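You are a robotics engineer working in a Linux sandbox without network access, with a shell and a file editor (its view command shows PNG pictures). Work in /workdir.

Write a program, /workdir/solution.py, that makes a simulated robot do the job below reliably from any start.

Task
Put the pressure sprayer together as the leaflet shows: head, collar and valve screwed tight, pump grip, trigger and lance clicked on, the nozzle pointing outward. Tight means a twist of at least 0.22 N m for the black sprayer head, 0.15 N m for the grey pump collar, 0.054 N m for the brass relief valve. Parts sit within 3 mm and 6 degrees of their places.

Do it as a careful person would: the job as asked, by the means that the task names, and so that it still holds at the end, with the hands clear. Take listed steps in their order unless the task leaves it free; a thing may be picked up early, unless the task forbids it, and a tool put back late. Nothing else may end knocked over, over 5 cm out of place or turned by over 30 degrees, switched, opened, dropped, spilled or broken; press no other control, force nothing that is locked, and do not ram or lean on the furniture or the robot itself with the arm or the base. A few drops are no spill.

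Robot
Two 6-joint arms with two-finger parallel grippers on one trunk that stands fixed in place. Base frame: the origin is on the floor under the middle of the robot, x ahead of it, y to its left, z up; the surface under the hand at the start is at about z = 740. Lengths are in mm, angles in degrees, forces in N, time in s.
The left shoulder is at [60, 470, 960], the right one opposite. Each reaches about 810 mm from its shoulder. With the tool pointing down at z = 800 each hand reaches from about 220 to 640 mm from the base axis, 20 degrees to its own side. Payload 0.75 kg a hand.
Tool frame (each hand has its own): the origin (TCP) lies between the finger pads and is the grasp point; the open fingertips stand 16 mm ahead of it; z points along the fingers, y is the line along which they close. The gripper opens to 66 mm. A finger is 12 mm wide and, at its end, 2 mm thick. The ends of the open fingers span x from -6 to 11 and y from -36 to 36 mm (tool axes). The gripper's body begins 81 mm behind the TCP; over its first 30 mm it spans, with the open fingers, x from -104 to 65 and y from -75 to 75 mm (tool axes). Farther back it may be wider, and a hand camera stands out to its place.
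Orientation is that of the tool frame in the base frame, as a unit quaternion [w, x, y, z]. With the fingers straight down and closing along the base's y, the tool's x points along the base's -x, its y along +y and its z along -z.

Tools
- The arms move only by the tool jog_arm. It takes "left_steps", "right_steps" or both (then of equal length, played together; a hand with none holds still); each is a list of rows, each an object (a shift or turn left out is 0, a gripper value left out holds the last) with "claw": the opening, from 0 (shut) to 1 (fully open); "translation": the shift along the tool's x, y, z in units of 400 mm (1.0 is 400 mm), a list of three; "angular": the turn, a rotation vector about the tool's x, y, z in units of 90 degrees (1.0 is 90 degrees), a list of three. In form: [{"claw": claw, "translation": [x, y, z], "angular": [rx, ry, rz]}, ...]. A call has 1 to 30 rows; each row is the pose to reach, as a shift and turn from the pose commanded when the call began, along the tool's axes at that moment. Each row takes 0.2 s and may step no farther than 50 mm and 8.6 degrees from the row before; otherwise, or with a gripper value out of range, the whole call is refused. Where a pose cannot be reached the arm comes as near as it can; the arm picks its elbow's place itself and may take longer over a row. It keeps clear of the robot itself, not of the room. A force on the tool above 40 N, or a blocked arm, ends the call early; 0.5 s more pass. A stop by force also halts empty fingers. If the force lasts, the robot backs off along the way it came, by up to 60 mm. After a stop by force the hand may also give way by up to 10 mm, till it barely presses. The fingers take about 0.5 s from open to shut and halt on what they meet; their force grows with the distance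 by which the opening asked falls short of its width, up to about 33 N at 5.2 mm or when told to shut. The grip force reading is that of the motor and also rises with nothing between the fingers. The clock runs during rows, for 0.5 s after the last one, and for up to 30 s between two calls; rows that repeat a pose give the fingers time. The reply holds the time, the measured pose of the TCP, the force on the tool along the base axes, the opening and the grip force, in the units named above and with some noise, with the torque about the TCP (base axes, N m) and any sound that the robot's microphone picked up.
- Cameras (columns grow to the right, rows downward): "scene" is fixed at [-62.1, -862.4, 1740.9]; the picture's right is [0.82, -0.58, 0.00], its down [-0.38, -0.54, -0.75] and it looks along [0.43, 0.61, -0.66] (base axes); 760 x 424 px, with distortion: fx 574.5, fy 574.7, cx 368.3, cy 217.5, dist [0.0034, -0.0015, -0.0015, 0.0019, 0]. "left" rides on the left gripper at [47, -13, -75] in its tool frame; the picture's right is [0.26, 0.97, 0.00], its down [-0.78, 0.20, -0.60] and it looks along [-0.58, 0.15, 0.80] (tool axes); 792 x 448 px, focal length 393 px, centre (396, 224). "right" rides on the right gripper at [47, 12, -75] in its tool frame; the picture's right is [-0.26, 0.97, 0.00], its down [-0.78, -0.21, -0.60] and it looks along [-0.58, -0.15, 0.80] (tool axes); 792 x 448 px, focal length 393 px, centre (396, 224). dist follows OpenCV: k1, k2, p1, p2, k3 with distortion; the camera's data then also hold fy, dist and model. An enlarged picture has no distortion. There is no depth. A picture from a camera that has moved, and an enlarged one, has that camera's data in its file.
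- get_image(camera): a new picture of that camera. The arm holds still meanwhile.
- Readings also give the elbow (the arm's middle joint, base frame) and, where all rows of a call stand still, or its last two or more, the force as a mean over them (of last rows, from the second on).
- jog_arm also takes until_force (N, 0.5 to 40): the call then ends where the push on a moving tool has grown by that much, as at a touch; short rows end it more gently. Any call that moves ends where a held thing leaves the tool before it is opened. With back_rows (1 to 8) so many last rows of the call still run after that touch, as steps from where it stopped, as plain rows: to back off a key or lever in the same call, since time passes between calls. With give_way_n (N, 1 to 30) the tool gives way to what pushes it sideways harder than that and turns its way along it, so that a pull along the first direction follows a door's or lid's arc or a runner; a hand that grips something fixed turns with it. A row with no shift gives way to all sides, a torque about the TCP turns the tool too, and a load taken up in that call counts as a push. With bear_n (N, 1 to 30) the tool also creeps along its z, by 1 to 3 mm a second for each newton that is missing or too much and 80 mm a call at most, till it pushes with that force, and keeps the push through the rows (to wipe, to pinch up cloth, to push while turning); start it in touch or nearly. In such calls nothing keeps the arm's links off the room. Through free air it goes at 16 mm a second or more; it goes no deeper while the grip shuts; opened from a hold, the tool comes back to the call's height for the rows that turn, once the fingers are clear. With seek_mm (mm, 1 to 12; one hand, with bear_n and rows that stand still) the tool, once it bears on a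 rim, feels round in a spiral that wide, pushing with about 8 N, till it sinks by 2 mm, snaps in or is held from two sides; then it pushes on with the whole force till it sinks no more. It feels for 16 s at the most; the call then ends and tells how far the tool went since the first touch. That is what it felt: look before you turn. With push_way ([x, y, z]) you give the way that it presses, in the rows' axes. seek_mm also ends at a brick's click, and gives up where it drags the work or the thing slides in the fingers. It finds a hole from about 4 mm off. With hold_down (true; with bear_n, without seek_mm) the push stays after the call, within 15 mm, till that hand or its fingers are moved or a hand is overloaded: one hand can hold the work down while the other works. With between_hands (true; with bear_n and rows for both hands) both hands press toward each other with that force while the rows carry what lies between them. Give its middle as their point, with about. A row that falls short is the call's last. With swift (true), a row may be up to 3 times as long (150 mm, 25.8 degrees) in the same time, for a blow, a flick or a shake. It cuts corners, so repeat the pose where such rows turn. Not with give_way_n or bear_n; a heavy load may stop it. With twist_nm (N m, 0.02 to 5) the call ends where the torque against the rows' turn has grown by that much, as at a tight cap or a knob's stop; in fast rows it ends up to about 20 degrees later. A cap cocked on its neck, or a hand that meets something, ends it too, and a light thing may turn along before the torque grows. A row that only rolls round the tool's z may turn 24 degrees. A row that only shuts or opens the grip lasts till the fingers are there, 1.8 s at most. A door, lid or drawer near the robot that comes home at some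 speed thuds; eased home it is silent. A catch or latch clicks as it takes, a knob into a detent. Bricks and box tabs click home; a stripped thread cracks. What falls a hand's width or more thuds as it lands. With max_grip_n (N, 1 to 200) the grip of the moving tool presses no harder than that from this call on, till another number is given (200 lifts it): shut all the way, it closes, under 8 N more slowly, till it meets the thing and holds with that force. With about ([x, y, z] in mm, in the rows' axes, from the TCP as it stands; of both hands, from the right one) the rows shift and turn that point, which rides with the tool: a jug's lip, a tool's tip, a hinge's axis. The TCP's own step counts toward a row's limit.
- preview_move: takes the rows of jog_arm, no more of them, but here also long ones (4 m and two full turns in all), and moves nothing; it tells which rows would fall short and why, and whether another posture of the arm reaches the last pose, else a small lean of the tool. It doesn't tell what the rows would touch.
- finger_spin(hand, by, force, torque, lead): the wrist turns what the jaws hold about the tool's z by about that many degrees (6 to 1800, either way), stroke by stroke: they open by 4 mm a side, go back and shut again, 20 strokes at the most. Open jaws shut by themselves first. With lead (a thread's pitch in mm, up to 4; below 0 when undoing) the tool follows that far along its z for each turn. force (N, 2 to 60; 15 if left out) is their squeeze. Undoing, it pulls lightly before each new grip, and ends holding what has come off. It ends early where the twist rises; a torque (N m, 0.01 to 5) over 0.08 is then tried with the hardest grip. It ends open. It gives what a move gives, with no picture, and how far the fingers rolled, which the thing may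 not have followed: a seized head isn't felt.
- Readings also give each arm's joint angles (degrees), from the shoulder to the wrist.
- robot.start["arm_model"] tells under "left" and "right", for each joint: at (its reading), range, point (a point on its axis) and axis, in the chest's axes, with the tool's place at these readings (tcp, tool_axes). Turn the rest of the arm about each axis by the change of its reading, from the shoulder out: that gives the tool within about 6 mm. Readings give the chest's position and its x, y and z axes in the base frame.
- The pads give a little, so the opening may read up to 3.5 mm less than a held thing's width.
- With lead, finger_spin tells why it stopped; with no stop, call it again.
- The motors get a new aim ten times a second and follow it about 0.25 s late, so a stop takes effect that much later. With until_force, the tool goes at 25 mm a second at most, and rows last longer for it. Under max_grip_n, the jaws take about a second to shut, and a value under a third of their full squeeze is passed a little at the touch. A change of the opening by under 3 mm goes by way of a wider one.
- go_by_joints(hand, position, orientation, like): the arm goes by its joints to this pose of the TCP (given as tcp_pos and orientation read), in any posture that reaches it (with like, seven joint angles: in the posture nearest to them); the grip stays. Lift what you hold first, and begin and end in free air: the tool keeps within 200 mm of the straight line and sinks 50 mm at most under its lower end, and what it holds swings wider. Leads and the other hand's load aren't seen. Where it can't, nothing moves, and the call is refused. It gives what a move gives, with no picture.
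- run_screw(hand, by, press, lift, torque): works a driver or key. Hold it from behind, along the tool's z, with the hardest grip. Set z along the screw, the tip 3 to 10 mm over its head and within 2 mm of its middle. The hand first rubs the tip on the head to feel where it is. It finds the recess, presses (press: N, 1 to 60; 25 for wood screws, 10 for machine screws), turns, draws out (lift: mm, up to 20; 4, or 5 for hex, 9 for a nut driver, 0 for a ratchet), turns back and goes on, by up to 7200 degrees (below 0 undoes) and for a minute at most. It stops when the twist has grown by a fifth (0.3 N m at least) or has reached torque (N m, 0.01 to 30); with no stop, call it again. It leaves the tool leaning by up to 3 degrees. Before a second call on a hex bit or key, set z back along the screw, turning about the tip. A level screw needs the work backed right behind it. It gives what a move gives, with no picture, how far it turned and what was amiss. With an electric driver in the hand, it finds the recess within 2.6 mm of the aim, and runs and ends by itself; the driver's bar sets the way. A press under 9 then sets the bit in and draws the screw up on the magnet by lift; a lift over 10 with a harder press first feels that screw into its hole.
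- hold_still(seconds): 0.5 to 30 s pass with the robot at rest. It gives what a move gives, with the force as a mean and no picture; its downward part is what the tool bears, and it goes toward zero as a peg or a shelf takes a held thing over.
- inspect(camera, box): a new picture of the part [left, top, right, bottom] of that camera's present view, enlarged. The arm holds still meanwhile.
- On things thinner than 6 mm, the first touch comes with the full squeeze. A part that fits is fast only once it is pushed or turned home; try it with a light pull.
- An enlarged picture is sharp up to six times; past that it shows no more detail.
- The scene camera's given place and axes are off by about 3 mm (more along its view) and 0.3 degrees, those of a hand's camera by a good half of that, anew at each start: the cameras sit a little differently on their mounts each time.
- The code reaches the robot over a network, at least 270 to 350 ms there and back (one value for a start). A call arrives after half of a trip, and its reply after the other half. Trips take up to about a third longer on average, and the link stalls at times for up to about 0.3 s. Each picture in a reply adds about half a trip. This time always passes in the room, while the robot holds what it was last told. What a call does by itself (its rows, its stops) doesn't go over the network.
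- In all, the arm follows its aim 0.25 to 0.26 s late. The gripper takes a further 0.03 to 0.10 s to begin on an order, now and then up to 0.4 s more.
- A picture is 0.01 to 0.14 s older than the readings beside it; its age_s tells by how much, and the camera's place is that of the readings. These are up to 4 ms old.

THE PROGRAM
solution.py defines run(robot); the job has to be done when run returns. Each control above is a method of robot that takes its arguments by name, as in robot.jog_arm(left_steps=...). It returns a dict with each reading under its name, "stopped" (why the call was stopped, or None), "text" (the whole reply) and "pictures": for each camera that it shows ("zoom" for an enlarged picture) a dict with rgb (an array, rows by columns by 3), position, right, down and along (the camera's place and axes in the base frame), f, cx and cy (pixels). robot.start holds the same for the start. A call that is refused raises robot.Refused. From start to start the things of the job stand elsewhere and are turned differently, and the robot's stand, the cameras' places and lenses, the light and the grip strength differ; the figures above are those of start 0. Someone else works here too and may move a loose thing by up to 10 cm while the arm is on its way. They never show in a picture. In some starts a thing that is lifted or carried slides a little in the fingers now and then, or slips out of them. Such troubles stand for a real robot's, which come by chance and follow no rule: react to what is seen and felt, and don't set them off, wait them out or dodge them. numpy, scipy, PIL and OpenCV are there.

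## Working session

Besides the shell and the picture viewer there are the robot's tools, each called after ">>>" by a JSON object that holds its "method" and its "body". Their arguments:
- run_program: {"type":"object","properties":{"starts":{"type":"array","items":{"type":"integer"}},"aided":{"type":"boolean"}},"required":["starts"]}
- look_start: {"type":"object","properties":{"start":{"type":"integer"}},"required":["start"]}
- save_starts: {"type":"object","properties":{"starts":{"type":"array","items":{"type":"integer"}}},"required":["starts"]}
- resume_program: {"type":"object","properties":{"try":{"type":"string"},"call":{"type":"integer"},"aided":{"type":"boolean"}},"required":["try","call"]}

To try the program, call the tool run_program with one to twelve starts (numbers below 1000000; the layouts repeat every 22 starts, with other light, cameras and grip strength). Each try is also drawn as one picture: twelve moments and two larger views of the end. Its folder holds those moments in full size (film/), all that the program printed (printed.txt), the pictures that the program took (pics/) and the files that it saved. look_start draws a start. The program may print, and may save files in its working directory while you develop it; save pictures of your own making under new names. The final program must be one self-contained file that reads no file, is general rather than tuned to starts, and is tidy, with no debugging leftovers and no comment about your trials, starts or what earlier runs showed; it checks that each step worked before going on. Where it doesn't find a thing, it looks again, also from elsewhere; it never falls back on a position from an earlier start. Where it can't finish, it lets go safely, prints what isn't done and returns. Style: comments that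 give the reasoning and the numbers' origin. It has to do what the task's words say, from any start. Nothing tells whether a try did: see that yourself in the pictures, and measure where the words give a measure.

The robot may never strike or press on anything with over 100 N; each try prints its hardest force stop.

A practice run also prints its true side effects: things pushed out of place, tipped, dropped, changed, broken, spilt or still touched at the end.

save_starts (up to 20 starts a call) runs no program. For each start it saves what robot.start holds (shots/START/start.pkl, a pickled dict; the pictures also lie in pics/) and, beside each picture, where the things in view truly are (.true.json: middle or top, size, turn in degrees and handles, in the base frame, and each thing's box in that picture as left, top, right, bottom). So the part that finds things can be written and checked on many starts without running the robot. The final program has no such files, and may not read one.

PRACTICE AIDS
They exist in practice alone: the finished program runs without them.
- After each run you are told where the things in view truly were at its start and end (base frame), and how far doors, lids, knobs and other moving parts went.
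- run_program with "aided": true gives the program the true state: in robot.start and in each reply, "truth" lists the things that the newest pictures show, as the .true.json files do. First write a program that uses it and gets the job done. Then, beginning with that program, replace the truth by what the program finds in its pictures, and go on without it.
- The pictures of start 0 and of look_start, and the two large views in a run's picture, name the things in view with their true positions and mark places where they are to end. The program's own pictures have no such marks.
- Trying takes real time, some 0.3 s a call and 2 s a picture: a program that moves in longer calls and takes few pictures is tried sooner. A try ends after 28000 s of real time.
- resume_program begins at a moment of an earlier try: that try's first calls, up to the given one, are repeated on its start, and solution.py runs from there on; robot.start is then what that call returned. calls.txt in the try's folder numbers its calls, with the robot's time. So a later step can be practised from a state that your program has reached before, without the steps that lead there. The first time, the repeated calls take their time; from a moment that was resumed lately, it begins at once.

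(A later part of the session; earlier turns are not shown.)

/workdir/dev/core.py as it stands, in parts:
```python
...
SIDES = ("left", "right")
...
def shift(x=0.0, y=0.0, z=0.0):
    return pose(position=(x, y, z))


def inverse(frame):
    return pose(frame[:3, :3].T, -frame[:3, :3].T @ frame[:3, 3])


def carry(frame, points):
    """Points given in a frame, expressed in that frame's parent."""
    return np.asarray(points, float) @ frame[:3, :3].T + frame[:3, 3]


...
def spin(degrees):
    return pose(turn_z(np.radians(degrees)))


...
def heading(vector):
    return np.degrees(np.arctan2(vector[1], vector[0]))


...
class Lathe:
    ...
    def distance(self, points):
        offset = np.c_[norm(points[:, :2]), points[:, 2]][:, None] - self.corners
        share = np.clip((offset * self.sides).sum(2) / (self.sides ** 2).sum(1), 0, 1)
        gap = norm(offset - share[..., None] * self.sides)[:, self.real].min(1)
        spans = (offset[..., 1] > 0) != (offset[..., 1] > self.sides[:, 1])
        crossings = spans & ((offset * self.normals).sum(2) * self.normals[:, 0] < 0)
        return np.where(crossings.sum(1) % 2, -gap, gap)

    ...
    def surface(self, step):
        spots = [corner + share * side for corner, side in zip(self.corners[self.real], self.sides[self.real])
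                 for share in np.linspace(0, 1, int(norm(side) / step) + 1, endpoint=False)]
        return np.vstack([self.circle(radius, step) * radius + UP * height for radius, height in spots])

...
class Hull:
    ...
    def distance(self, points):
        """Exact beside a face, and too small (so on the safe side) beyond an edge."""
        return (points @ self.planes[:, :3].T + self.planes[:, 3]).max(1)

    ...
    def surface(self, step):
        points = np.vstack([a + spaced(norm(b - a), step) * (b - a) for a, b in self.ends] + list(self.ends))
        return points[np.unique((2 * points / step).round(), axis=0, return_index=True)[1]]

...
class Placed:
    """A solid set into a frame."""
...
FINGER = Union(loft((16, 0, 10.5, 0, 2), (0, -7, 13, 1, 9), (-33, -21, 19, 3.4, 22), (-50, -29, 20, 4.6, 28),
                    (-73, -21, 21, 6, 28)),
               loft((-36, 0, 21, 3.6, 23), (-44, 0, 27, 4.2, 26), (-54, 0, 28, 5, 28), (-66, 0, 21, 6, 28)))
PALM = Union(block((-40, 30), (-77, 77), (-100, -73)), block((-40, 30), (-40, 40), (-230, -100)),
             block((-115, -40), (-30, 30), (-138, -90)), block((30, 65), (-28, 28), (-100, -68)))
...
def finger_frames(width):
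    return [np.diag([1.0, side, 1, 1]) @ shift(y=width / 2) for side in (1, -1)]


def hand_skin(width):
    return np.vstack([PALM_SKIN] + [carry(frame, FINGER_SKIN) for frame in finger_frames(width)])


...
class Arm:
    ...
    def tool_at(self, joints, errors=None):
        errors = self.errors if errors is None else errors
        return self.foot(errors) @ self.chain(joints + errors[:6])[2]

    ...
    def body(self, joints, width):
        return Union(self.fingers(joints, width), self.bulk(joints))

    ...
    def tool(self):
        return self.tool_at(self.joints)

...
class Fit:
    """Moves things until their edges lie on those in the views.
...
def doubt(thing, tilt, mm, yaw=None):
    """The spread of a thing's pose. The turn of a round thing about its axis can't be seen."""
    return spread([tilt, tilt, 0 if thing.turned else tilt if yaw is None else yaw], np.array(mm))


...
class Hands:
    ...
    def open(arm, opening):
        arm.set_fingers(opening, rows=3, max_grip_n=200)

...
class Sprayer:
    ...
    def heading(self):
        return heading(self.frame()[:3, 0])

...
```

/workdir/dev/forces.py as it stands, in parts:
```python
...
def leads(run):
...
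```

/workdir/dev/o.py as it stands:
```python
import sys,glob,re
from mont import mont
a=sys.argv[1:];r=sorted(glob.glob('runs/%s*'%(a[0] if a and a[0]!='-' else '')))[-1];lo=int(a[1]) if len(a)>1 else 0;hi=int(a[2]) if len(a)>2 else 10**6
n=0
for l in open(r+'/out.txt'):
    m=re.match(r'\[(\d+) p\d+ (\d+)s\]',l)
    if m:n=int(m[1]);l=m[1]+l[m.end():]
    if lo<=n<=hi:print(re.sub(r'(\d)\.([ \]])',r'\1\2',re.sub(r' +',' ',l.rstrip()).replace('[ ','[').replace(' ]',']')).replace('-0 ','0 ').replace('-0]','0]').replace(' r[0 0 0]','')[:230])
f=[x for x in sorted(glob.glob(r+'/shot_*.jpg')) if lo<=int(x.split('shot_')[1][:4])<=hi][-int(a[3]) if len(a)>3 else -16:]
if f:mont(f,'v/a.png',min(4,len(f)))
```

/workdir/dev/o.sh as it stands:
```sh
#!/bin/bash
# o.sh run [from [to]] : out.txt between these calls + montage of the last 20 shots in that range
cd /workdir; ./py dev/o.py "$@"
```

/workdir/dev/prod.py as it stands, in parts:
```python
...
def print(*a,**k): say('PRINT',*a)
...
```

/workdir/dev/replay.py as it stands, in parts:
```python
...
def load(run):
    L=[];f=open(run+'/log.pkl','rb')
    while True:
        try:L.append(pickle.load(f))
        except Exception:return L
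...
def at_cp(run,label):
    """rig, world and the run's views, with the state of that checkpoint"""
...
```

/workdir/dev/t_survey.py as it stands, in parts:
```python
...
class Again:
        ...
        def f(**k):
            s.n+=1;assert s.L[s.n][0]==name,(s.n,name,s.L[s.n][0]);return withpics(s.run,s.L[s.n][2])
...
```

View /workdir/v/a.png

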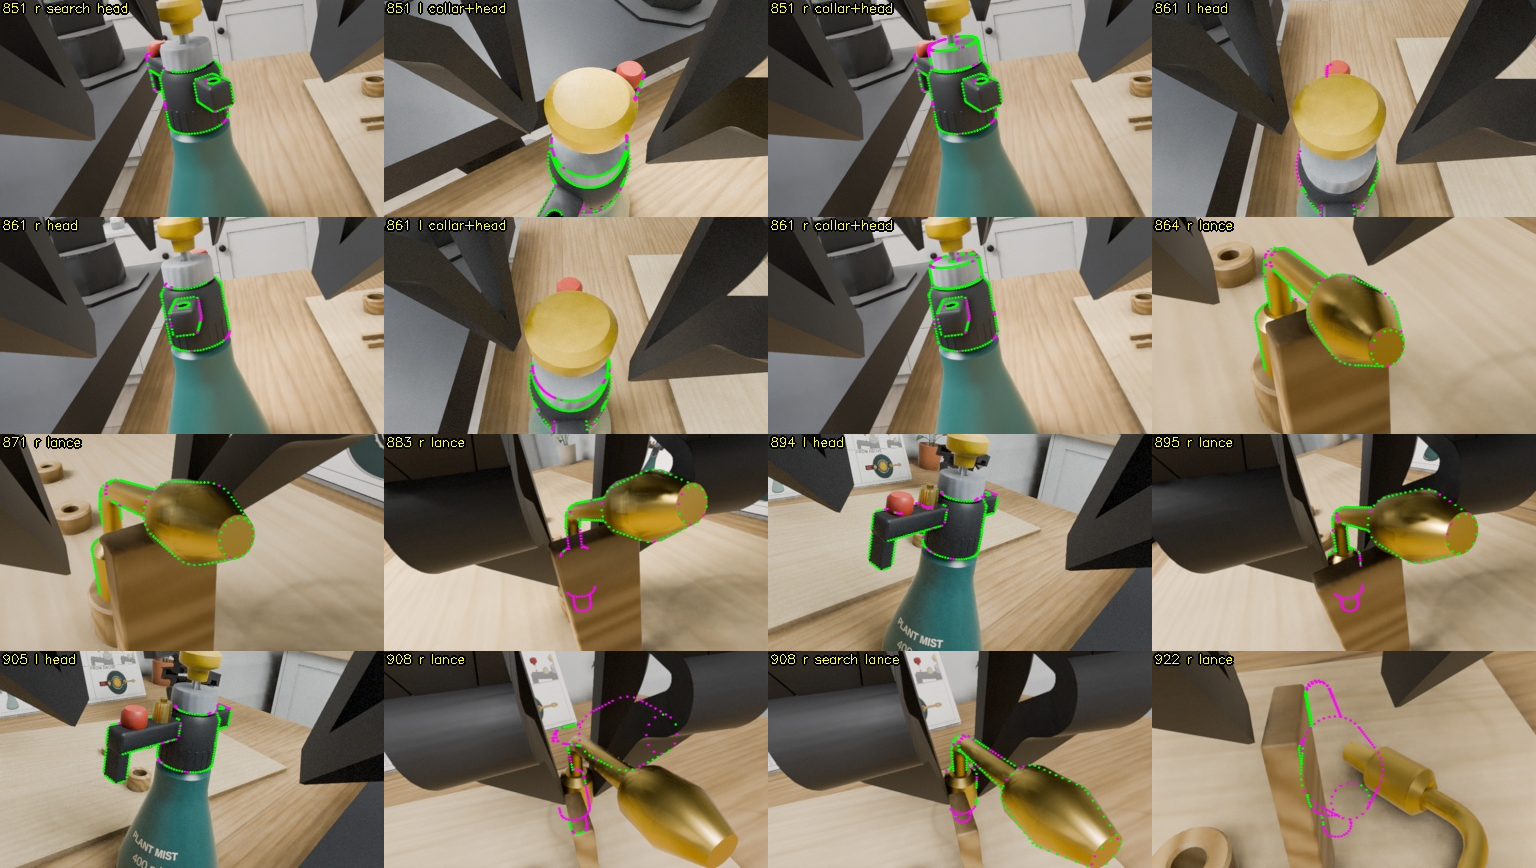

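```bash
cd /workdir; dev/o.sh 038_start71 214 372 20 | grep -E "measure|grasp ->|enter|look_at|PRINT|lower|locate|strokes|look\(" | cut -c1-150 | tail -42
```

```text
214 ..look_at(seal [L,R]) -> True off[0.1 -0.9 0.2] tilt0.1 yaw75 true [340.0, 69.0, 895.0] y-17 t0
229 grasp -> plan(l c1.0 h34 pitch60 roll0 yaw120) w53.3 q[-39 66 36 19 58 -42]
235 .locate([R,L]) -> [348.6 72.9 740.3] y0 true [340.0, 70.0, 815.0] y-140 t0
237 enter(L 157.20 seal)
240 .measure(L 157.20 seal) -> rel[-1.8 -0.2 5.9] tilt3.3
251 .measure(L 157.20 seal) -> rel[1.2 -0.9 1.3] tilt0.4
254 .measure(L 157.20 seal) -> rel[1 -0.8 1.2] tilt0.3
267 .measure(L 157.20 seal) -> rel[2 -1.5 0.9] tilt1.0
270 .measure(L 157.20 seal) -> rel[1.8 -1 1.1] tilt0.2
276 .measure(L 157.20 seal) -> rel[-0.1 -1.2 0.7] tilt1.8
280 .measure(L 157.20 seal) -> rel[-2.4 1.1 1.2] tilt0.6
287 .measure(L 157.20 seal) -> rel[-0.3 -0.2 0.8] tilt1.3
290 .measure(L 157.20 seal) -> rel[-0.3 0 1] tilt0.2
295 .measure(L 157.20 seal) -> rel[-0.6 -0.3 1.1] tilt0.3
299 .measure(L 157.20 seal) -> rel[1.6 -0.1 0.9] tilt0.5
320 .measure(L 157.20 seal) -> rel[0.2 0.1 -3.6] tilt0.5
320 enter(L 150 flask)
322 .measure(L 150 flask) -> rel[-1.4 -0.4 3.6] tilt0.5
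330 .measure(L 150 flask) -> rel[-0.3 -0.9 1.3] tilt0.1
333 .measure(L 150 flask) -> rel[-0.9 -1.3 -3.2] tilt0.4
356 .measure(L 150 flask) -> rel[-0.3 -0.4 -3.7] tilt0.4
356 lower(L 10) -> off[-0.3 -0.4 10.3] tilt0.4 yaw120
361 look_at(head [R,L]) -> True off[-0.5 -0.9 10.7] tilt0.0 yaw120 true [349.0, 58.0, 917.0] y120 t0
371 < jog_arm stopped in row 2 (left hand): the force on the tool passed its limit at 40 N (the readings are from after the stop); the commanded pose 
371 !! settle(L) Trouble the left arm was stopped in row 2 (left hand): the force on the tool passed its limit at 40 N (the readings are from after th
371 PRINT head: the left arm was stopped in row 2 (left hand): the force on the tool passed its limit at 40 N (the readings are from after the stop); 
```

View /workdir/v/a.png

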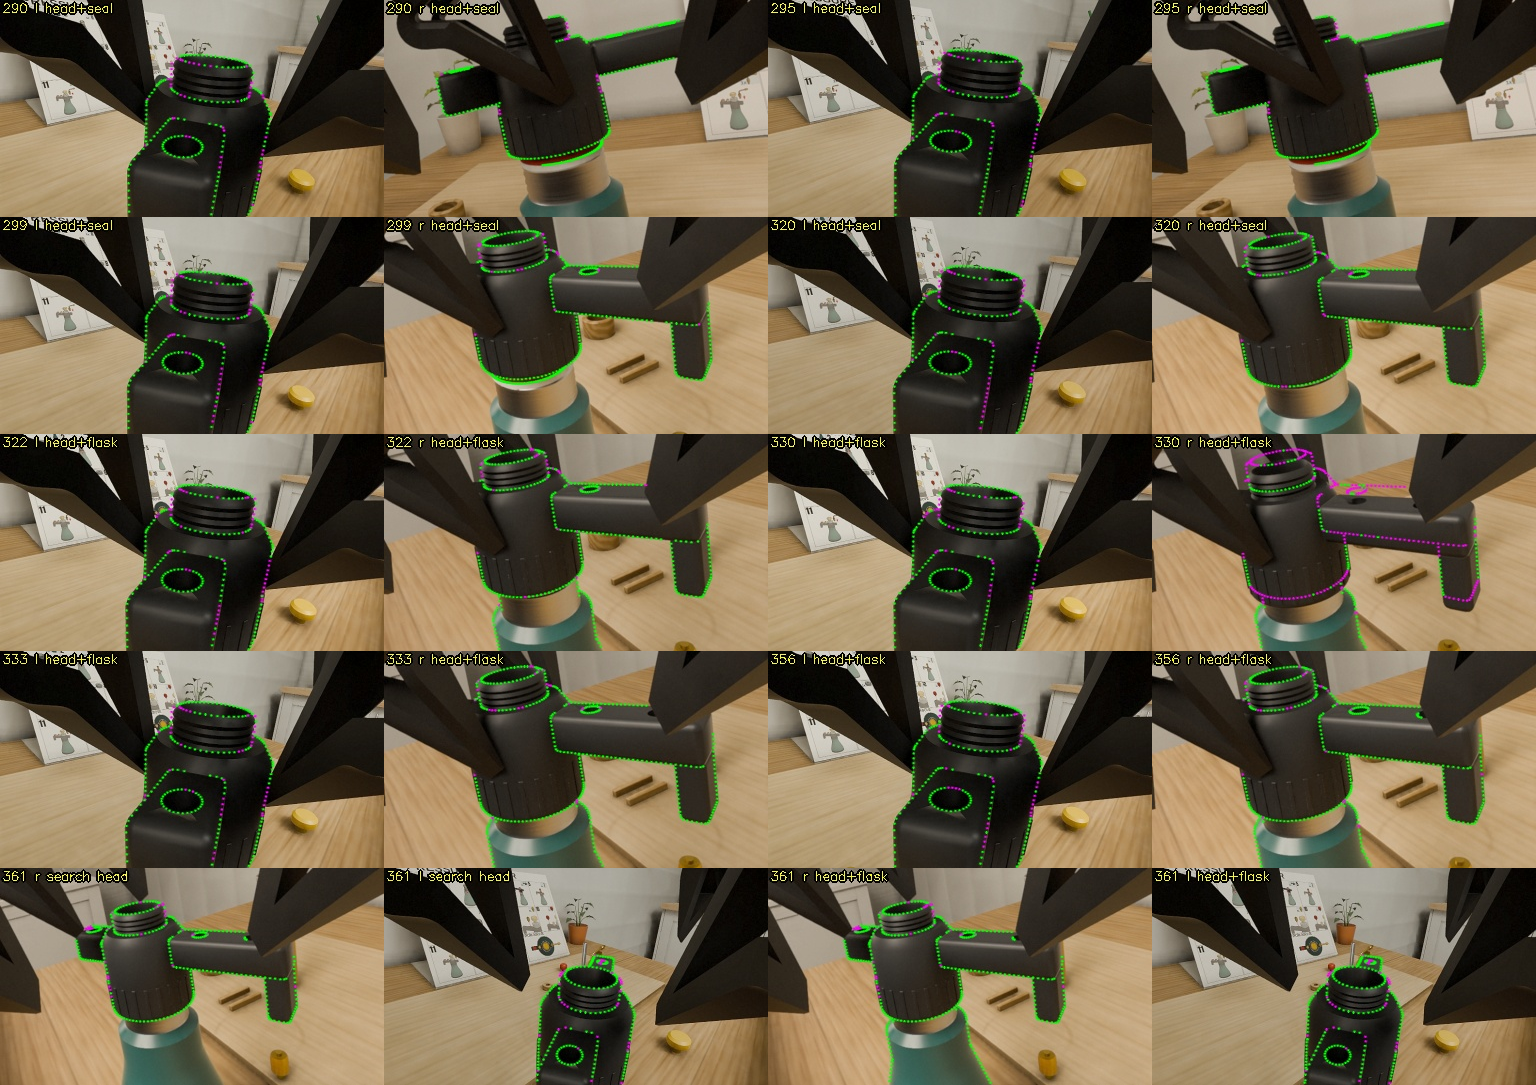

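```bash
cd /workdir && head -16 runs/038_start71/out.txt | cut -c1-130;  ./py dev/forces.py 038_start71 362 372; dev/o.sh 038_start71 371 500 12 | cut -c1-150 | tail -40; cat src/40_camera.py | sed -n 75,240p
```

```text
[0 p0 0s] survey()
[54 p153 86s] .find(rod) -> 0.58  
[54 p154 86s] .find(lance) -> 0.45  
[54 p155 86s] .find(seal) -> 0.68  
[54 p180 86s] .find(flask) -> 0.61  cpu4
[54 p232 86s] .find(head) -> 0.64  cpu10
[54 p244 86s] .find(barrel) -> 0.65  cpu3
[54 p253 86s] .find(strainer) -> 0.52  cpu2
[54 p258 86s] .find(collar) -> 0.62  
[54 p265 86s] .find(grip) -> 0.58  
[54 p268 86s] .find(valve) -> 0.52  
[54 p274 86s] .find(trigger) -> 0.58  
[54 p274 86s] survey ->  
   flask [583.2 -54.3 824.9] t0 true [575.0, -55.0, 824.0] y175 t0
   strainer [640.1 372.2 797.8] t0 true [632.0, 371.0, 797.0] y136 t0
   seal [528.6 221.1 759.5] t0 true [520.0, 220.0, 759.0] y-90 t0
362 l n9 lead -0.1 -0.4 0.3 -0.0 -0.3 -0.4 F 3 -4 -2 p 331.1 100.3 954.4 w62.6 
363 l n17 lead 0.3 0.6 -0.5 -0.1 0.2 -0.2 F -6 8 -4 p 336.9 111.7 977.6 w62.6 
364 l n6 lead -0.5 0.5 0.2 -0.4 -0.5 0.4 F -5 10 2 p 344.4 81.0 952.5 w62.3 
365 l n2 lead -0.6 0.5 0.2 -0.3 -0.2 0.1 F -2 5 1 p 343.6 78.9 952.4 w62.3 
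366 l n4 lead -0.6 1.4 2.1 0.3 -1.0 0.1 F 4 -2 19 p 343.8 78.5 941.4 w61.9 
367 l n2 lead -0.6 2.4 1.9 0.4 -0.5 0.1 F 1 2 22 p 343.9 78.6 941.3 w61.9 
368 l n2 lead -0.7 3.4 1.9 0.4 -0.3 0.1 F -1 6 26 p 344.2 79.1 940.8 w61.9 
369 l n2 lead -0.9 4.2 1.9 0.6 -0.5 0.3 F -6 14 30 p 343.5 79.6 939.6 w61.9 
370 l n2 lead -1.3 4.9 2.0 1.0 -0.7 -0.1 F -6 15 36 p 345.4 80.5 939.3 w61.6 
371 l n2 lead 0.0 1.0 0.5 0.0 0.0 0.0 F 2 -1 1 p 346.4 80.5 939.1 w62.3 
402 ...search(head) -> False head q0.33 d[0 -0.2 -1.5] r[-0.1 -0.2 0.8] lr
402 ..look_at(head [L,R]) -> False off[24.1 3.3 10.3] tilt0.0 yaw120 true [332.0, 62.0, 917.0] y150 t0
402 .is_on_sprayer -> False cpu3
402 .confirm(head)
403 ..watch(L 317.73 45 [head]) -> az-95 el44 d323
405 ..watch(L 317.73 45 [head]) -> az-51 el45 d320
406 ..fit() -> head q0.12 d[2 -1.5 2.7] r[1.1 -1.7 3.5] ll
406 .confirm -> False
406 .seek(head)
407 ..watch(L 300 55) -> az-138 el56 d302
409 ..watch(L 300 55) -> az168 el68 d303
411 ..find(head) -> 0.17 cpu13
412 ..watch(L 300 55) -> az-168 el56 d303
414 ..watch(L 300 55) -> az-94 el56 d298
416 ..find(head) -> 0.26 cpu13
417 ..watch(R 300 55) -> az-43 el56 d300
419 ..watch(R 300 55) -> az32 el57 d303
421 ..find(head) -> 0.19 cpu16
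422 ..watch(L 300 55) -> az-5 el56 d303
424 ..watch(L 300 55) -> az-63 el56 d412
426 ..find(head) -> 0.19 cpu16
427 ..watch(R 300 55) -> az18 el56 d306
429 ..watch(R 300 55) -> az85 el52 d307
431 ..find(head) -> 0.18 cpu16
432 ..watch(L 300 55) -> az92 el62 d297
434 ..watch(L 300 55) -> az-3 el56 d303
436 ..find(head) -> 0.19 cpu17
437 ..watch(L 300 55) -> az-3 el56 d305
439 ..watch(L 300 55) -> az-78 el56 d302
441 ..find(head) -> 0.19 cpu20
442 ..watch(R 300 55) -> az116 el50 d300
444 ..watch(R 300 55) -> az-148 el56 d301
445 ..find(head) -> 0.19 cpu19
446 ..watch(R 300 55) -> az-56 el57 d304
448 ..watch(R 300 55) -> az17 el56 d299
449 ..find(head) -> 0.19 cpu17
449 .!! seek(head) Lost the head is nowhere to be seen on the table
449 PRINT Stopped, because the head is nowhere to be seen on the table. Not done: head, barrel, rod, collar, grip, valve, trigger, lance.
449 finish()
453 END cpu 238
        return self.arms[view.camera].camera_at(view.joints[view.camera], errors)

    def look(self, camera):
        return View(self, camera, self.link.call("get_image", camera=camera)["pictures"][camera])

    def zoom(self, camera, points, margin=10.0):
        """An enlarged picture of the points with `margin` mm round them; None if out of sight."""
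        whole = self.first[camera]
        if camera != "scene":
            whole.joints[camera] = self.arms[camera].joints
        whole.place(self)
        pixels, depth = whole.project(np.atleast_2d(points))
        inside = whole.shows(pixels)
        if not inside.any():
            return None
        pixels, pad = pixels[inside], (margin * whole.focal / depth[inside])[:, None]
        low, high = (pixels - pad).min(0), (pixels + pad).max(0)
        size = np.array(whole.rgb.shape[1::-1])
        half = size / 2 * np.clip(((high - low) / size).max(), 1 / 6, 1)    # sharp up to six times
        middle = np.clip((low + high) / 2, half, size - half)
        box = [int(round(edge)) for edge in np.r_[middle - half, middle + half]]
        return View(self, camera, self.link.call("inspect", camera=camera, box=box)["pictures"]["zoom"])


def find_features(view):
    """SIFT points on wood grain and print. The robot is dark and moves, so dark areas are left out."""
    grey = cv2.cvtColor(view.rgb, cv2.COLOR_RGB2GRAY)
    dark = (grey < 0.5 * np.percentile(grey, 75)).astype(np.uint8)
    dark = cv2.dilate(cv2.erode(dark, np.ones((13, 13))), np.ones((29, 29)))
    points, traits = cv2.SIFT_create(1500, contrastThreshold=0.008, edgeThreshold=15).detectAndCompute(grey, 1 - dark)
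    if len(points) < 2:
        return np.zeros((2, 2)), np.zeros((2, 128), np.float32)
    # OpenCV's SIFT reports its points a quarter of a pixel too far right and down.
    return np.array([p.pt for p in points]) - 0.25, np.sqrt(traits / traits.sum(1, keepdims=True))


def track_features(views):
    """Lists of (view index, pixel), one for each spot that several views show."""
    features = [find_features(view) for view in views]
    leader = {}

    def root(key):
        while leader.setdefault(key, key) != key:
            key = leader[key]
        return key

    for i, j in itertools.combinations(range(len(views)), 2):
        if views[i].camera == views[j].camera == "scene":
            continue
        likeness = features[i][1] @ features[j][1].T
        rows, best = np.arange(len(likeness)), likeness.argmax(1)
        mutual = likeness.max(0)[best] == likeness[rows, best]
        gap = 1 - likeness[rows, best]
        likeness[rows, best] = 0
        mine = np.flatnonzero(mutual & (gap < 0.6 * (1 - likeness.max(1))))     # Lowe's ratio, squared
        if len(mine) < 12:
            continue
        flat = [(features[k][0][index] - views[k].centre) / views[k].focal
                for k, index in ((i, mine), (j, best[mine]))]
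        agree = cv2.findEssentialMat(*flat, np.eye(3), cv2.USAC_MAGSAC, 0.999, 1 / 400)[1]
        if agree is not None and agree.sum() >= 10:
            for index in mine[agree[:, 0] > 0]:
                leader[root((i, index))] = root((j, best[index]))
    tracks = {}
    for i, index in list(leader):
        tracks.setdefault(root((i, index)), []).append((i, features[i][0][index]))
    return [track for track in tracks.values() if len({i for i, _ in track}) == len(track)]


def cross_matrix(vectors):
    return np.cross(np.eye(3), vectors[:, None, :])


def calibrate(rig, views):
    """Bundle adjustment: finds the arms' and cameras' errors that make all pictures agree.

    Returns the number of sightings that fit, for each camera, and the spots that were seen.
    """
    points, sightings = [], []
    for track in track_features(views):
        origins = np.array([views[i].frame[:3, 3] for i, _ in track])
        rays = np.vstack([views[i].rays(pixel) for i, pixel in track])
        point, crossing = nearest_point(origins, rays)
        # Raw readings may be 6 degrees and more off, so only gross mismatches go out here.
        if crossing > 0.03 and -100 < point[2] - TABLE_Z < 350 and norm(unit(point - origins) - rays).max() < 0.2:
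            sightings += [(i, len(points), *pixel) for i, pixel in track]
            points.append(point)
    if len(points) < 50:
        return dict.fromkeys(rig.first, 0), np.zeros((0, 3))
    points, sightings = np.array(points), np.array(sightings)
    in_view, of_point = sightings[:, :2].T.astype(int)
    seen = ((sightings[:, 2:] - np.array([view.centre for view in views])[in_view])
            / np.array([view.focal for view in views])[in_view, None])
    # How far each error is expected to go, from the task's figures.
    arm_spread = np.r_[np.radians([1, 1, 1, 4, 4, 4]), spread(0.2, 1.7), spread(0.4, 2.0)]
    prior = np.r_[arm_spread, arm_spread, spread(0.3, np.array([3, 3, 6]))] ** -2.0
    columns = {"left": slice(0, 18), "right": slice(18, 36), "scene": slice(36, 42)}
    noise = 0.5 / 393       # half a pixel of a hand camera
    for tolerance in np.r_[np.geomspace(60, 1.5, 14), [1.5] * 4]:
        frames, slopes = np.array([view.frame for view in views]), np.zeros((len(views), 6, 42))
        for view, slope in zip(views, slopes):
            errors, back = rig.errors_of(view.camera), inverse(view.frame)
            slope[:, columns[view.camera]] = np.transpose(
                [pose_twist(back @ rig.camera_pose(view, errors + nudge)) / 1e-5
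                 for nudge in 1e-5 * np.eye(len(errors))])
        axes = frames[in_view, :3, :3]
        local = np.einsum("ni,nij->nj", points[of_point] - frames[in_view, :3, 3], axes)
        miss = (local[:, :2] / local[:, 2:] - seen) / noise
        weight = 1 / np.sqrt(1 + (norm(miss) / tolerance) ** 2)
        lens = np.zeros((len(local), 2, 3))
        lens[:, 0, 0] = lens[:, 1, 1] = 1
        lens[:, :, 2] = -local[:, :2] / local[:, 2:]
        lens *= (weight / local[:, 2] / noise)[:, None, None]
        by_point = lens @ axes.transpose(0, 2, 1)
        by_error = np.concatenate([lens @ cross_matrix(local), -lens], 2) @ slopes[in_view]
        # Normal equations with the points eliminated; the last column is the right-hand side.
        rest = np.concatenate([by_error, (miss * weight[:, None])[:, :, None]], 2)
        own, mixed = np.tile(1e-4 * np.eye(3), (len(points), 1, 1)), np.zeros((len(points), 3, 43))
        np.add.at(own, of_point, by_point.transpose(0, 2, 1) @ by_point)
        np.add.at(mixed, of_point, by_point.transpose(0, 2, 1) @ rest)
        solved = np.linalg.solve(own, mixed)
        rest = rest.reshape(-1, 43)
        reduced = rest.T @ rest - mixed.reshape(-1, 43).T @ solved.reshape(-1, 43)
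        now = np.concatenate([rig.errors_of(camera) for camera in columns])
        step = -np.linalg.solve(reduced[:42, :42] + np.diag(prior), reduced[:42, 42] + prior * now)
        points -= solved @ np.r_[step, 1]
        for camera, part in columns.items():
            rig.errors_of(camera)[:] += step[part]
        for view in views:
            view.place(rig)
    fits = norm(miss) < 2
    cameras = np.array([view.camera for view in views])[in_view]
    return {camera: fits[cameras == camera].sum() for camera in columns}, points[np.bincount(of_point, fits) >= 2]


def level(rig, views, points, heights):
    """Turns and lifts the common frame so that most of these points come to their known heights."""
    middle, over = np.median(points, axis=0), points[:, 2] - heights
    terms, plane = np.c_[points[:, :2] - middle[:2], np.ones(len(points))], np.r_[0, 0, np.median(over)]
    for tolerance in np.geomspace(8, 0.7, 20):
        weight = 1 / (1 + ((over - terms @ plane) / tolerance) ** 2)
        plane = np.linalg.lstsq(terms * weight[:, None], over * weight, rcond=None)[0]
    change = pose(swing(unit(np.r_[-plane[:2], 1]), UP), middle) @ shift(*-middle) @ shift(z=-plane[2])
    for arm in rig.arms.values():
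        arm.errors[12:] = pose_twist(shift(*-arm.shoulder) @ change @ arm.foot(arm.errors) @ shift(*arm.shoulder))
    given = rig.first["scene"].given
    rig.scene_errors[:] = pose_twist(inverse(given) @ change @ given @ twist_pose(rig.scene_errors))
    for view in views:
        view.place(rig)


# Where the left hand goes to look over the table (the right one mirrors it): x, y, z, azimuth,
# pitch and roll. The poses exercise every joint, and stay 70 mm above the tallest part.
SURVEY = [(330, 480, 1050, 0, 95, 0), (500, 430, 990, -40, 100, 0), (470, 330, 1040, -30, 62, -10),
          (520, 150, 980, -35, 58, -15), (430, 200, 985, -30, 95, 80), (330, 230, 1060, -10, 85, 10),
          (330, 40, 1040, -15, 70, 0), (330, 40, 975, -55, 92, -110), (380, 90, 990, -50, 92, 30),
          (270, 200, 1000, -65, 62, -15), (240, 330, 1080, -30, 82, -10)]
PARKED = (300, 600, 1060, 20, 90, 0)
SCENE_DETAILS = [(800, -150, 860), (520, 250, 750), (520, -250, 750)]   # the leaflet and the table's halves


def mirrored(arm, x, y, z, azimuth, pitch, roll):
    mirror = np.sign(arm.shoulder[1])
    return pose(tool_axes(azimuth * mirror, pitch, roll * mirror), (x, y * mirror, z))
```

View /workdir/v/a.png

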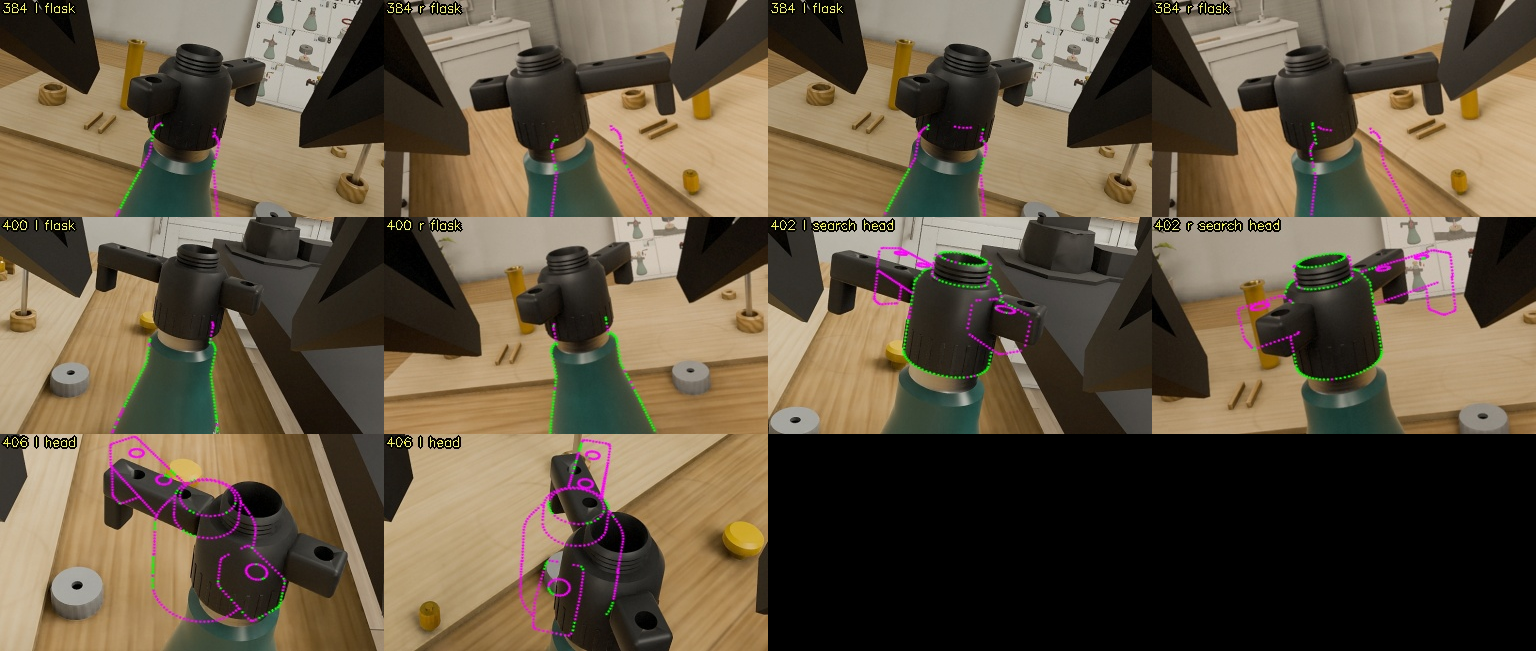

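```bash
cd /workdir && ./build >/dev/null; cat dev/t_survey.py | cut -c1-200; sed -n 1,74p src/40_camera.py; cat > dev/t1.py <<'E'
from forces import *
for run in sorted(glob.glob('runs/038*')):
    S=pickle.load(open(run+'/cp_flask.pkl','rb'))
    for s in SIDES:
        e=S['err'][s];f=lambda v:' '.join('%5.1f'%x for x in v)
        print(run[-2:],s[0],'q',f(np.degrees(e[:6])),'| cam',f(np.degrees(e[6:9])),f(e[9:12]),'| foot',f(np.degrees(e[12:15])),f(e[15:]))
E
./py dev/t1.py
```

```text
from replay import *
import json
class Again:
    class Refused(Exception):pass
    def __init__(s,run):s.run=run;s.L=load(run);s.n=0;s.start=withpics(run,s.L[0][2])
    def __getattr__(s,name):
        def f(**k):
            s.n+=1;assert s.L[s.n][0]==name,(s.n,name,s.L[s.n][0]);return withpics(s.run,s.L[s.n][2])
        return f
def resurvey(run):
    R=Again(run);job=Job(R);Q={};keep={};f=World.find
    def g(s,p,t):keep['tints']=t;Q[p.name]=f(s,p,t);return Q[p.name]
    World.find=g;sk=Eyes.seek;Eyes.seek=lambda *a:None
    job.eyes.survey();World.find=f;Eyes.seek=sk
    return R,job,Q,keep['tints']
if __name__=='__main__':
  for run in sys.argv[1:]:
    R,job,Q,tints=resurvey(run);T=truths(R.L,R.n)
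    print(run[5:],' '.join('%s %.2f%s'%(n[:4],Q[n],'' if p.local is not None and T(n) and norm(p.centre-T(n)['centre'])<5 else '!MISS' if p.local is None else '!%.0f'%norm(p.centre-T(n)['centre']) if 
# --------------------------------------------------------------------------------------
# Cameras and their calibration
# --------------------------------------------------------------------------------------

def camera_frame(picture):
    axes = np.c_[picture["right"], picture["down"], picture["along"]]
    return pose(Rotation.from_matrix(axes).as_matrix(), picture["position"])


class View:
    """A picture without distortion, the true pose of its camera and where the hands were."""

    def __init__(self, rig, camera, picture):
        self.camera, self.rgb = camera, np.ascontiguousarray(picture["rgb"], np.uint8)
        self.focal, self.centre = picture["f"], np.array([picture["cx"], picture["cy"]]) - 0.5
        if "dist" in picture:
            lens, ideal = (np.array([[self.focal, 0, self.centre[0]], [0, fy, self.centre[1]], [0, 0, 1]])
                           for fy in (picture["fy"], self.focal))
            self.rgb = cv2.undistort(self.rgb, lens, np.array(picture["dist"], float), None, ideal)
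        self.given = camera_frame(picture)
        self.joints = {side: arm.picture_joints(picture) if side == camera else arm.joints
                       for side, arm in rig.arms.items()}
        self.widths = {side: arm.width for side, arm in rig.arms.items()}
        self.place(rig)

    def place(self, rig):
        self.frame = rig.camera_pose(self, rig.errors_of(self.camera))
        self.tools = {side: arm.tool_at(self.joints[side]) for side, arm in rig.arms.items()}
        self.robot = Union(*[(arm.fingers if side == self.camera else arm.body)(self.joints[side], self.widths[side])
                             for side, arm in rig.arms.items()])

    def project(self, points):
        """Pixels and depths of points in the base frame."""
        local = (np.asarray(points, float) - self.frame[:3, 3]) @ self.frame[:3, :3]
        depth = np.maximum(local[..., 2], 1e-3)
        return local[..., :2] / depth[..., None] * self.focal + self.centre, depth

    def rays(self, pixels):
        flat = (np.atleast_2d(pixels) - self.centre) / self.focal
        return unit(np.c_[flat, np.ones(len(flat))]) @ self.frame[:3, :3].T

    def shows(self, pixels, border=0):
        size = np.array(self.rgb.shape[1::-1]) - 1
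        return np.all((pixels >= border) & (pixels <= size - border), axis=-1)

    def sample(self, points, grain):
        """The colours at these points, smoothed to about `grain` mm."""
        pixels, depth = self.project(points)
        pixels = np.clip(pixels, 0, np.array(self.rgb.shape[1::-1]) - 1).reshape(len(points), -1, 2)
        blur = 0.6 * max(1.0, grain * self.focal / np.median(depth))
        low = np.maximum(pixels.min(axis=(0, 1)) - 3 * blur - 1, 0).astype(int)
        high = (pixels.max(axis=(0, 1)) + 3 * blur + 2).astype(int)
        patch = cv2.GaussianBlur(self.rgb[low[1]:high[1], low[0]:high[0]].astype(np.float32), (0, 0), blur)
        return cv2.remap(patch, (pixels - low).astype(np.float32), None, cv2.INTER_LINEAR).reshape(points.shape)


class Rig:
    """Both arms and the three cameras, in one common frame."""

    def __init__(self, robot):
        self.link = Link(robot)
        self.arms = {side: Arm(self.link, side) for side in SIDES}
        self.scene_errors = np.zeros(6)
        self.first = {name: View(self, name, picture) for name, picture in robot.start["pictures"].items()}

    def other(self, arm):
        return self.arms["left" if arm.side == "right" else "right"]

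    def errors_of(self, camera):
        return self.scene_errors if camera == "scene" else self.arms[camera].errors

    def camera_pose(self, view, errors):
        if view.camera == "scene":
            return view.given @ twist_pose(errors)
66 l q  -0.0  -0.1  -0.1   0.7   0.5   3.6 | cam  -0.1  -0.1  -0.0   0.3  -1.5  -0.7 | foot  -0.0   0.1  -0.0   1.5   1.5  -0.9
66 r q  -1.1   0.0  -0.9   4.3  -0.4  -0.5 | cam   0.1   0.1   0.1   0.7   1.4   3.2 | foot   0.2   0.2  -0.2  -2.6  -1.6  -2.0
67 l q   2.0   0.3  -0.5  -5.9   1.0  -0.4 | cam  -0.3   0.1   0.1  -0.9   1.0  -2.1 | foot  -0.3  -0.3   0.3   0.2   2.7  -2.2
67 r q   0.2   0.5  -0.1  -0.4  -1.0   3.8 | cam   0.0  -0.0  -0.0   1.1   0.7   1.4 | foot   0.0  -0.4   0.0  -2.3  -1.9  -0.3
68 l q   0.8  -0.0  -0.2  -3.3  -1.4   2.1 | cam  -0.2  -0.2  -0.1  -0.5   0.5  -1.6 | foot  -0.0  -0.2   0.1  -1.4  -0.1  -0.5
68 r q   0.2   0.0  -0.1  -1.7   0.1   0.5 | cam  -0.1  -0.0   0.0  -1.3  -1.7  -1.9 | foot  -0.1  -0.2   0.0   1.6  -0.1  -1.3
69 l q   0.4   0.3  -0.4  -2.9  -1.4   0.6 | cam  -0.1  -0.0   0.0  -0.6   0.5   0.8 | foot  -0.2  -0.1   0.1  -1.4  -0.0   0.7
69 r q   0.8  -0.3   0.2  -4.7   0.8  -2.4 | cam  -0.0   0.1   0.1  -1.0  -0.4  -0.3 | foot  -0.4   0.1   0.1   1.1   1.6  -0.4
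70 l q   0.6  -0.2  -0.6  -1.7  -0.4  -2.9 | cam   0.0   0.0  -0.0   0.4   0.6   2.6 | foot  -0.1   0.5   0.1  -0.5   0.4  -0.3
70 r q   0.7   0.3  -0.4  -2.3  -1.5   1.7 | cam  -0.0   0.2   0.2  -1.2   0.5  -2.6 | foot  -0.2  -0.1   0.1   0.2   0.5   1.3
71 l q  -0.5  -0.2   0.3   1.3  -2.8  -2.7 | cam   0.2  -0.0  -0.1   1.6  -0.6  -1.2 | foot  -0.1   0.0  -0.1   0.4   1.6   0.6
71 r q  -0.9  -0.2   0.0   3.1  -2.7   3.6 | cam  -0.1   0.1   0.0   0.5   1.3  -3.1 | foot   0.3  -0.1  -0.1  -2.5  -2.2  -2.3
73 l q   0.0  -0.5  -0.1  -1.5   0.3  -0.9 | cam  -0.2   0.1   0.0   1.2  -0.7  -1.3 | foot   0.0   0.4   0.0  -1.3   1.6  -0.5
73 r q  -1.1   0.2  -0.2   2.8   3.3  -1.0 | cam   0.1  -0.0  -0.0  -0.2  -0.9   0.1 | foot   0.1  -0.0  -0.2   1.9  -2.1   0.9
76 l q   0.1  -0.2  -0.4   0.2   1.5  -0.1 | cam  -0.1   0.0   0.0  -0.1  -0.3   1.8 | foot  -0.0   0.4   0.0   1.9  -0.7  -0.1
76 r q   1.0  -0.0  -0.0  -3.2  -0.7   1.5 | cam  -0.2  -0.0  -0.0   0.5   0.5   2.2 | foot  -0.3   0.0   0.2  -0.5   1.5   0.8
83 l q   0.8   0.7   0.3  -2.3   0.7   3.7 | cam  -0.1  -0.0   0.0   0.1  -1.3   3.0 | foot  -0.4  -0.4   0.1   3.1   1.3   2.1
83 r q   1.0   0.1   0.2  -3.0  -1.4   2.0 | cam  -0.0   0.0   0.0   0.1  -1.1  -0.5 | foot  -0.4   0.2   0.2  -1.9   1.0   4.9
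84 l q  -0.8   0.4  -0.7   1.9  -0.1  -0.4 | cam  -0.2  -0.0  -0.0  -0.4   1.7   4.5 | foot   0.2   0.1  -0.1  -1.5   2.2   1.2
84 r q  -1.3   0.2  -0.2   4.5   1.7  -1.8 | cam   0.1  -0.1  -0.0  -0.5  -2.1   2.7 | foot   0.3  -0.1  -0.2   2.7  -2.9   0.1
86 l q  -0.1   0.8  -0.3  -0.1  -0.0   2.9 | cam  -0.0   0.2   0.1  -1.1   0.8  -0.0 | foot  -0.1  -0.7  -0.0  -1.1   0.3  -0.6
86 r q   0.3  -0.3  -0.1  -1.6   0.9  -0.0 | cam   0.2   0.1   0.1  -0.4  -0.5   4.4 | foot  -0.1   0.3   0.0  -0.3   0.3   0.6
87 l q  -0.2   0.1  -0.0   1.1  -1.6   3.1 | cam  -0.2   0.0   0.0  -0.4   0.9   1.3 | foot   0.2   0.1  -0.0   2.2  -0.2   2.1
87 r q  -0.8  -0.4   0.1   2.9  -2.6   3.3 | cam  -0.0   0.0   0.0  -0.3  -1.3   0.1 | foot  -0.0   0.4  -0.1  -0.3  -0.4   0.8
```

```bash
cd /workdir && grep -n "def truths" -A8 dev/replay.py | cut -c1-200; cat > dev/t1.py <<'E'
from forces import *
run='038_start71'
rig,W,V=at_cp(run,'head');L=load('runs/'+run);O={o[0]:o for o in leads('runs/'+run)}
pics=[i for i,(n,k,r) in enumerate(L) if i and r['pictures']];view={c:V[j+1] for j,c in enumerate(pics)}
head=W.parts['head'];arm=rig.arms['left']
for calls in ([360,361],[361,360],[360],[361]):
    head.local=shift(348,73,886)@spin(120)
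    F=Fit([view[c] for c in calls],{head:doubt(head,1,3,3)},[]);print(calls,[view[c].camera for c in calls],F.quality[head].round(2),head.local[:3,3].round(1),head.local[:3,2].round(3),heading(head.local[:3,0]).round(1),F.state[6:].round(1))
for c in (362,364,365,366,367,370):
    q=np.radians(O[c][4]);T=arm.tool_at(q);rel=inverse(head.local)@T
    d=[Placed(FINGER,T@f).distance(carry(head.local,head.shape.surface(1.5))).min().round(1) for f in finger_frames(O[c][6])]
    print(c,O[c][4].round(),rel[:3,3].round(1),'y axis heading',heading(rel[:3,1]).round(),d, 'palm',Placed(PALM,T).distance(carry(head.local,head.skin)).min().round(1))
r=rig.arms['right'];rig.link.readings=L[366][2];print('other arm',r.body(r.joints,66).distance(carry(arm.tool,hand_skin(62))).min(),arm.body(arm.joints,62).distance(carry(r.tool,hand_skin(66))).min(),np.degrees(r.joints).round(),r.tool[:3,3].round())
for c in range(360,372):print(c,L[c][2].get('right_tcp_pos'),L[c][2].get('right_force'))
E
./py dev/t1.py
```

```text
63:def truths(L,upto=10**9):
64-    T={}
65-    for n,k,r in L[:upto+1]:
66-        for t in r.get('truth') or []:T[t['name']]=t
67-    return lambda n:next((t for k,t in T.items() if n in k),None)
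68-def surveyed(run):
69-    L,rig=open_run(run);V=list(views_of(run,L,rig,1,26).values());T=truths(L,52)
70-    e,pts=pickle.load(open(run+'/cal2.pkl','rb'))
71-    for c in e:rig.errors_of(c)[:]=e[c]
[360, 361] ['right', 'left'] 0.69 [347.6  74.4 885.5] [ 0. -0.  1.] 119.9 [-0.   0.   0.   0.3 -0.1 -0.4]
[361, 360] ['left', 'right'] 0.69 [347.4  74.5 885.9] [ 0. -0.  1.] 119.9 [ 0.  -0.  -0.  -0.3  0.1  0.4]
[360] ['right'] 0.68 [347.7  74.4 885.5] [0. 0. 1.] 119.8 [ 0. -0.  0.]
[361] ['left'] 0.68 [347.   75.  886.3] [ 0. -0.  1.] 119.9 [ 0. -0. -0.]
362 [ -52.    5.  111.   -7.   33. -168.] [25.   0.7 73.8] y axis heading 92.0 [np.float64(11.5), np.float64(12.0)] palm 76.6
364 [ -53.   28.   70.   -1.   84. -169.] [-0.3 -2.4 67.5] y axis heading 87.0 [np.float64(4.6), np.float64(7.9)] palm 73.4
365 [ -53.   28.   70.   -2.   84. -168.] [-1.7 -0.7 67.4] y axis heading 87.0 [np.float64(5.8), np.float64(6.7)] palm 73.2
366 [ -53.   28.   72.   -2.   81. -168.] [-2.2 -0.6 56.5] y axis heading 87.0 [np.float64(4.1), np.float64(5.3)] palm 62.2
367 [ -53.   28.   72.   -2.   81. -168.] [-2.1 -0.7 56.4] y axis heading 87.0 [np.float64(4.0), np.float64(5.4)] palm 62.0
370 [ -53.   28.   72.   -2.   81. -168.] [-1.2 -3.1 54.3] y axis heading 87.0 [np.float64(1.8), np.float64(7.3)] palm 60.1
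other arm 30.994256151780746 34.859667502787715 [ 56.   9. 106.  24.  32. -43.] [305. -37. 969.]
360 None None
361 None None
362 [295.8, -37.8, 960.7] [-1.1, -0.5, -0.3]
363 [295.8, -37.8, 960.6] [-0.3, -0.4, -0.2]
364 [295.8, -37.8, 960.6] [-0.4, -0.8, -0.1]
365 [295.8, -37.8, 960.6] [0.1, -1.2, 0.1]
366 [295.8, -37.8, 960.5] [0.0, 0.2, 0.5]
367 [295.9, -37.9, 960.5] [-0.7, -0.5, 0.1]
368 [295.9, -37.9, 960.5] [-1.2, 0.4, 0.4]
369 [295.9, -37.9, 960.5] [-0.3, 0.1, 0.7]
370 [295.9, -37.9, 960.5] [-0.7, -0.1, 0.0]
371 [295.9, -37.9, 960.5] [0.3, -0.1, 0.1]
```

```bash
cd /workdir; f(){ dev/o.sh "$@" | grep -vE "fit\(\) -> \[|watch\(" | cut -c1-165; }; f 038_start69 640 760 0 | grep -B6 -A3 PRINT; echo; f 038_start84 815 835 0 | tail -9; echo; f 038_start86 905 935 0 | tail -14; ./py dev/forces.py 038_start86 920 929; echo;  f 038_start73 600 700 16 | grep -B9 -A1 PRINT
```

```text
824 release(R)
829 .search(trigger) -> True trigger q0.79 d[0.2 0.7 -2.7] r[-0.4 0.2 0] lr
829 look_at(trigger [L,R]) -> True off[0.2 0.1 0.2] tilt0.6 yaw-60 true [270.0, -34.0, 924.0] y-97 t0
829 DONE trigger 59s 39 calls cpu6
829 CHECKPOINT lance call 829
829 .turn_sprayer(140)
830 ..!! travel(L) NoWay there is no free way for the left arm
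830 PRINT lance: there is no free way for the left arm
830 recover(lance regrasp=False)

917 .settle(R tries=25) -> miss[-0.1 -0.4 -1] 0.7deg
922 .measure(R 182 head) -> rel[0 -0.5 -3.4] tilt2.0
923 .lower(R 2) -> off[0.8 0.4 1.6] tilt0.2 yaw60
926 < jog_arm heard: snap
926 click(R 1) -> off[1.8 0 0.9] tilt0.3 yaw60
926 release(R)
927 < jog_arm heard: pop
931 .search(trigger) -> True trigger q0.81 d[0.5 0.1 -1.5] r[-0.7 -0.7 0] lr
931 look_at(trigger [L,R]) -> True off[0.4 -0.2 1.4] tilt1.2 yaw60 true [252.0, 36.0, 925.0] y-106 t0
931 DONE trigger 78s 43 calls cpu6
931 CHECKPOINT lance call 931
931 face(lance) -> y-62 cpu3
931 plans plan(r c1.0 h26 pitch70 roll0 yaw0) plan(r c1.2 h26 pitch80 roll0 yaw0) cpu1
931 grasp(lance)
920 r n2 lead 0.1 0.5 0.1 -0.1 0.1 0.2 F 0 -1 2 p 246.0 34.9 941.0 w19.6 
923 r n5 lead -0.5 -0.7 0.1 -0.2 0.0 0.2 F 1 10 0 p 247.1 34.0 937.2 w19.6 
924 r n6 lead -0.9 1.2 0.9 0.5 0.6 -0.2 F -1 -1 8 p 247.3 33.5 936.8 w19.6 
925 r n4 lead -1.5 1.7 1.3 0.8 1.0 -0.2 F -2 4 12 p 247.2 33.2 936.6 w19.6 
926 r n4 lead -2.1 2.1 1.6 1.1 1.4 -0.2 F -2 7 16 p 247.2 33.0 936.5 w19.6 snap
927 r n4 lead -0.0 -0.0 0.1 0.2 0.1 -0.1 F -1 -2 3 p 247.1 33.7 936.8 w19.6 pop
928 r n3 lead -0.1 -0.0 -0.0 0.2 0.4 -0.1 F -0 2 2 p 246.5 34.4 936.7 w28.6 
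929 r n6 lead 0.3 -1.0 0.5 -0.2 -0.2 -0.2 F 1 9 -1 p 222.1 24.1 964.1 w28.6 

642 ....fit() -> head q0.38 d[0.4 0.2 0] r[0 0 -1.6] rl
642 ....search(head) -> True head q0.60 d[0.2 -1.7 0.3] r[0 0 5.1] rl
642 ...locate([R,L]) -> [275.4 1.1 740.3] y85 true [281.0, 2.0, 815.0] y-180 t0 true [279.0, -16.0, 907.0] y85 t0 cpu2
642 ..look() -> 0.00 true [281.0, 2.0, 937.0] y-155 t0 cpu2
643 face(valve) -> y85 cpu41
643 plans plan(r c1.1 h16 pitch80 roll0 yaw-30) plan(r c1.1 h16 pitch60 roll0 yaw60) cpu2
643 grasp(valve)
644 < jog_arm stopped in row 11 (right hand): the held thing left the tool; the commanded pose is now the measured one stopped in row 11 (right hand): the held thing
644 .!! travel(R) Trouble the right arm was stopped in row 11 (right hand): the held thing left the tool; the commanded pose is now the measured one
644 PRINT valve: the right arm was stopped in row 11 (right hand): the held thing left the tool; the commanded pose is now the measured one
644 recover(valve regrasp=False)
--
655 grasp(valve)
674 grasp -> plan(r c0.9 h16 pitch70 roll0 yaw45) w14.4 q[31 59 50 -24 66 90]
675 hold_over(R)
681 ..fit() -> head q0.12 d[-2.5 -2.1 0] r[0 0 1.7] lr
681 ..search(head) -> False head q0.14 d[1.9 3.9 0.1] r[0 0 3] lr
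681 ..fit() -> flask q0.09 d[-7.1 -5.7 0] lr
681 ..seek()
686 ...find(flask) -> 0.56
686 .!! locate([L,R]) Trouble the sprayer is not where it stood
686 PRINT valve: the sprayer is not where it stood
686 recover(valve regrasp=True)
```

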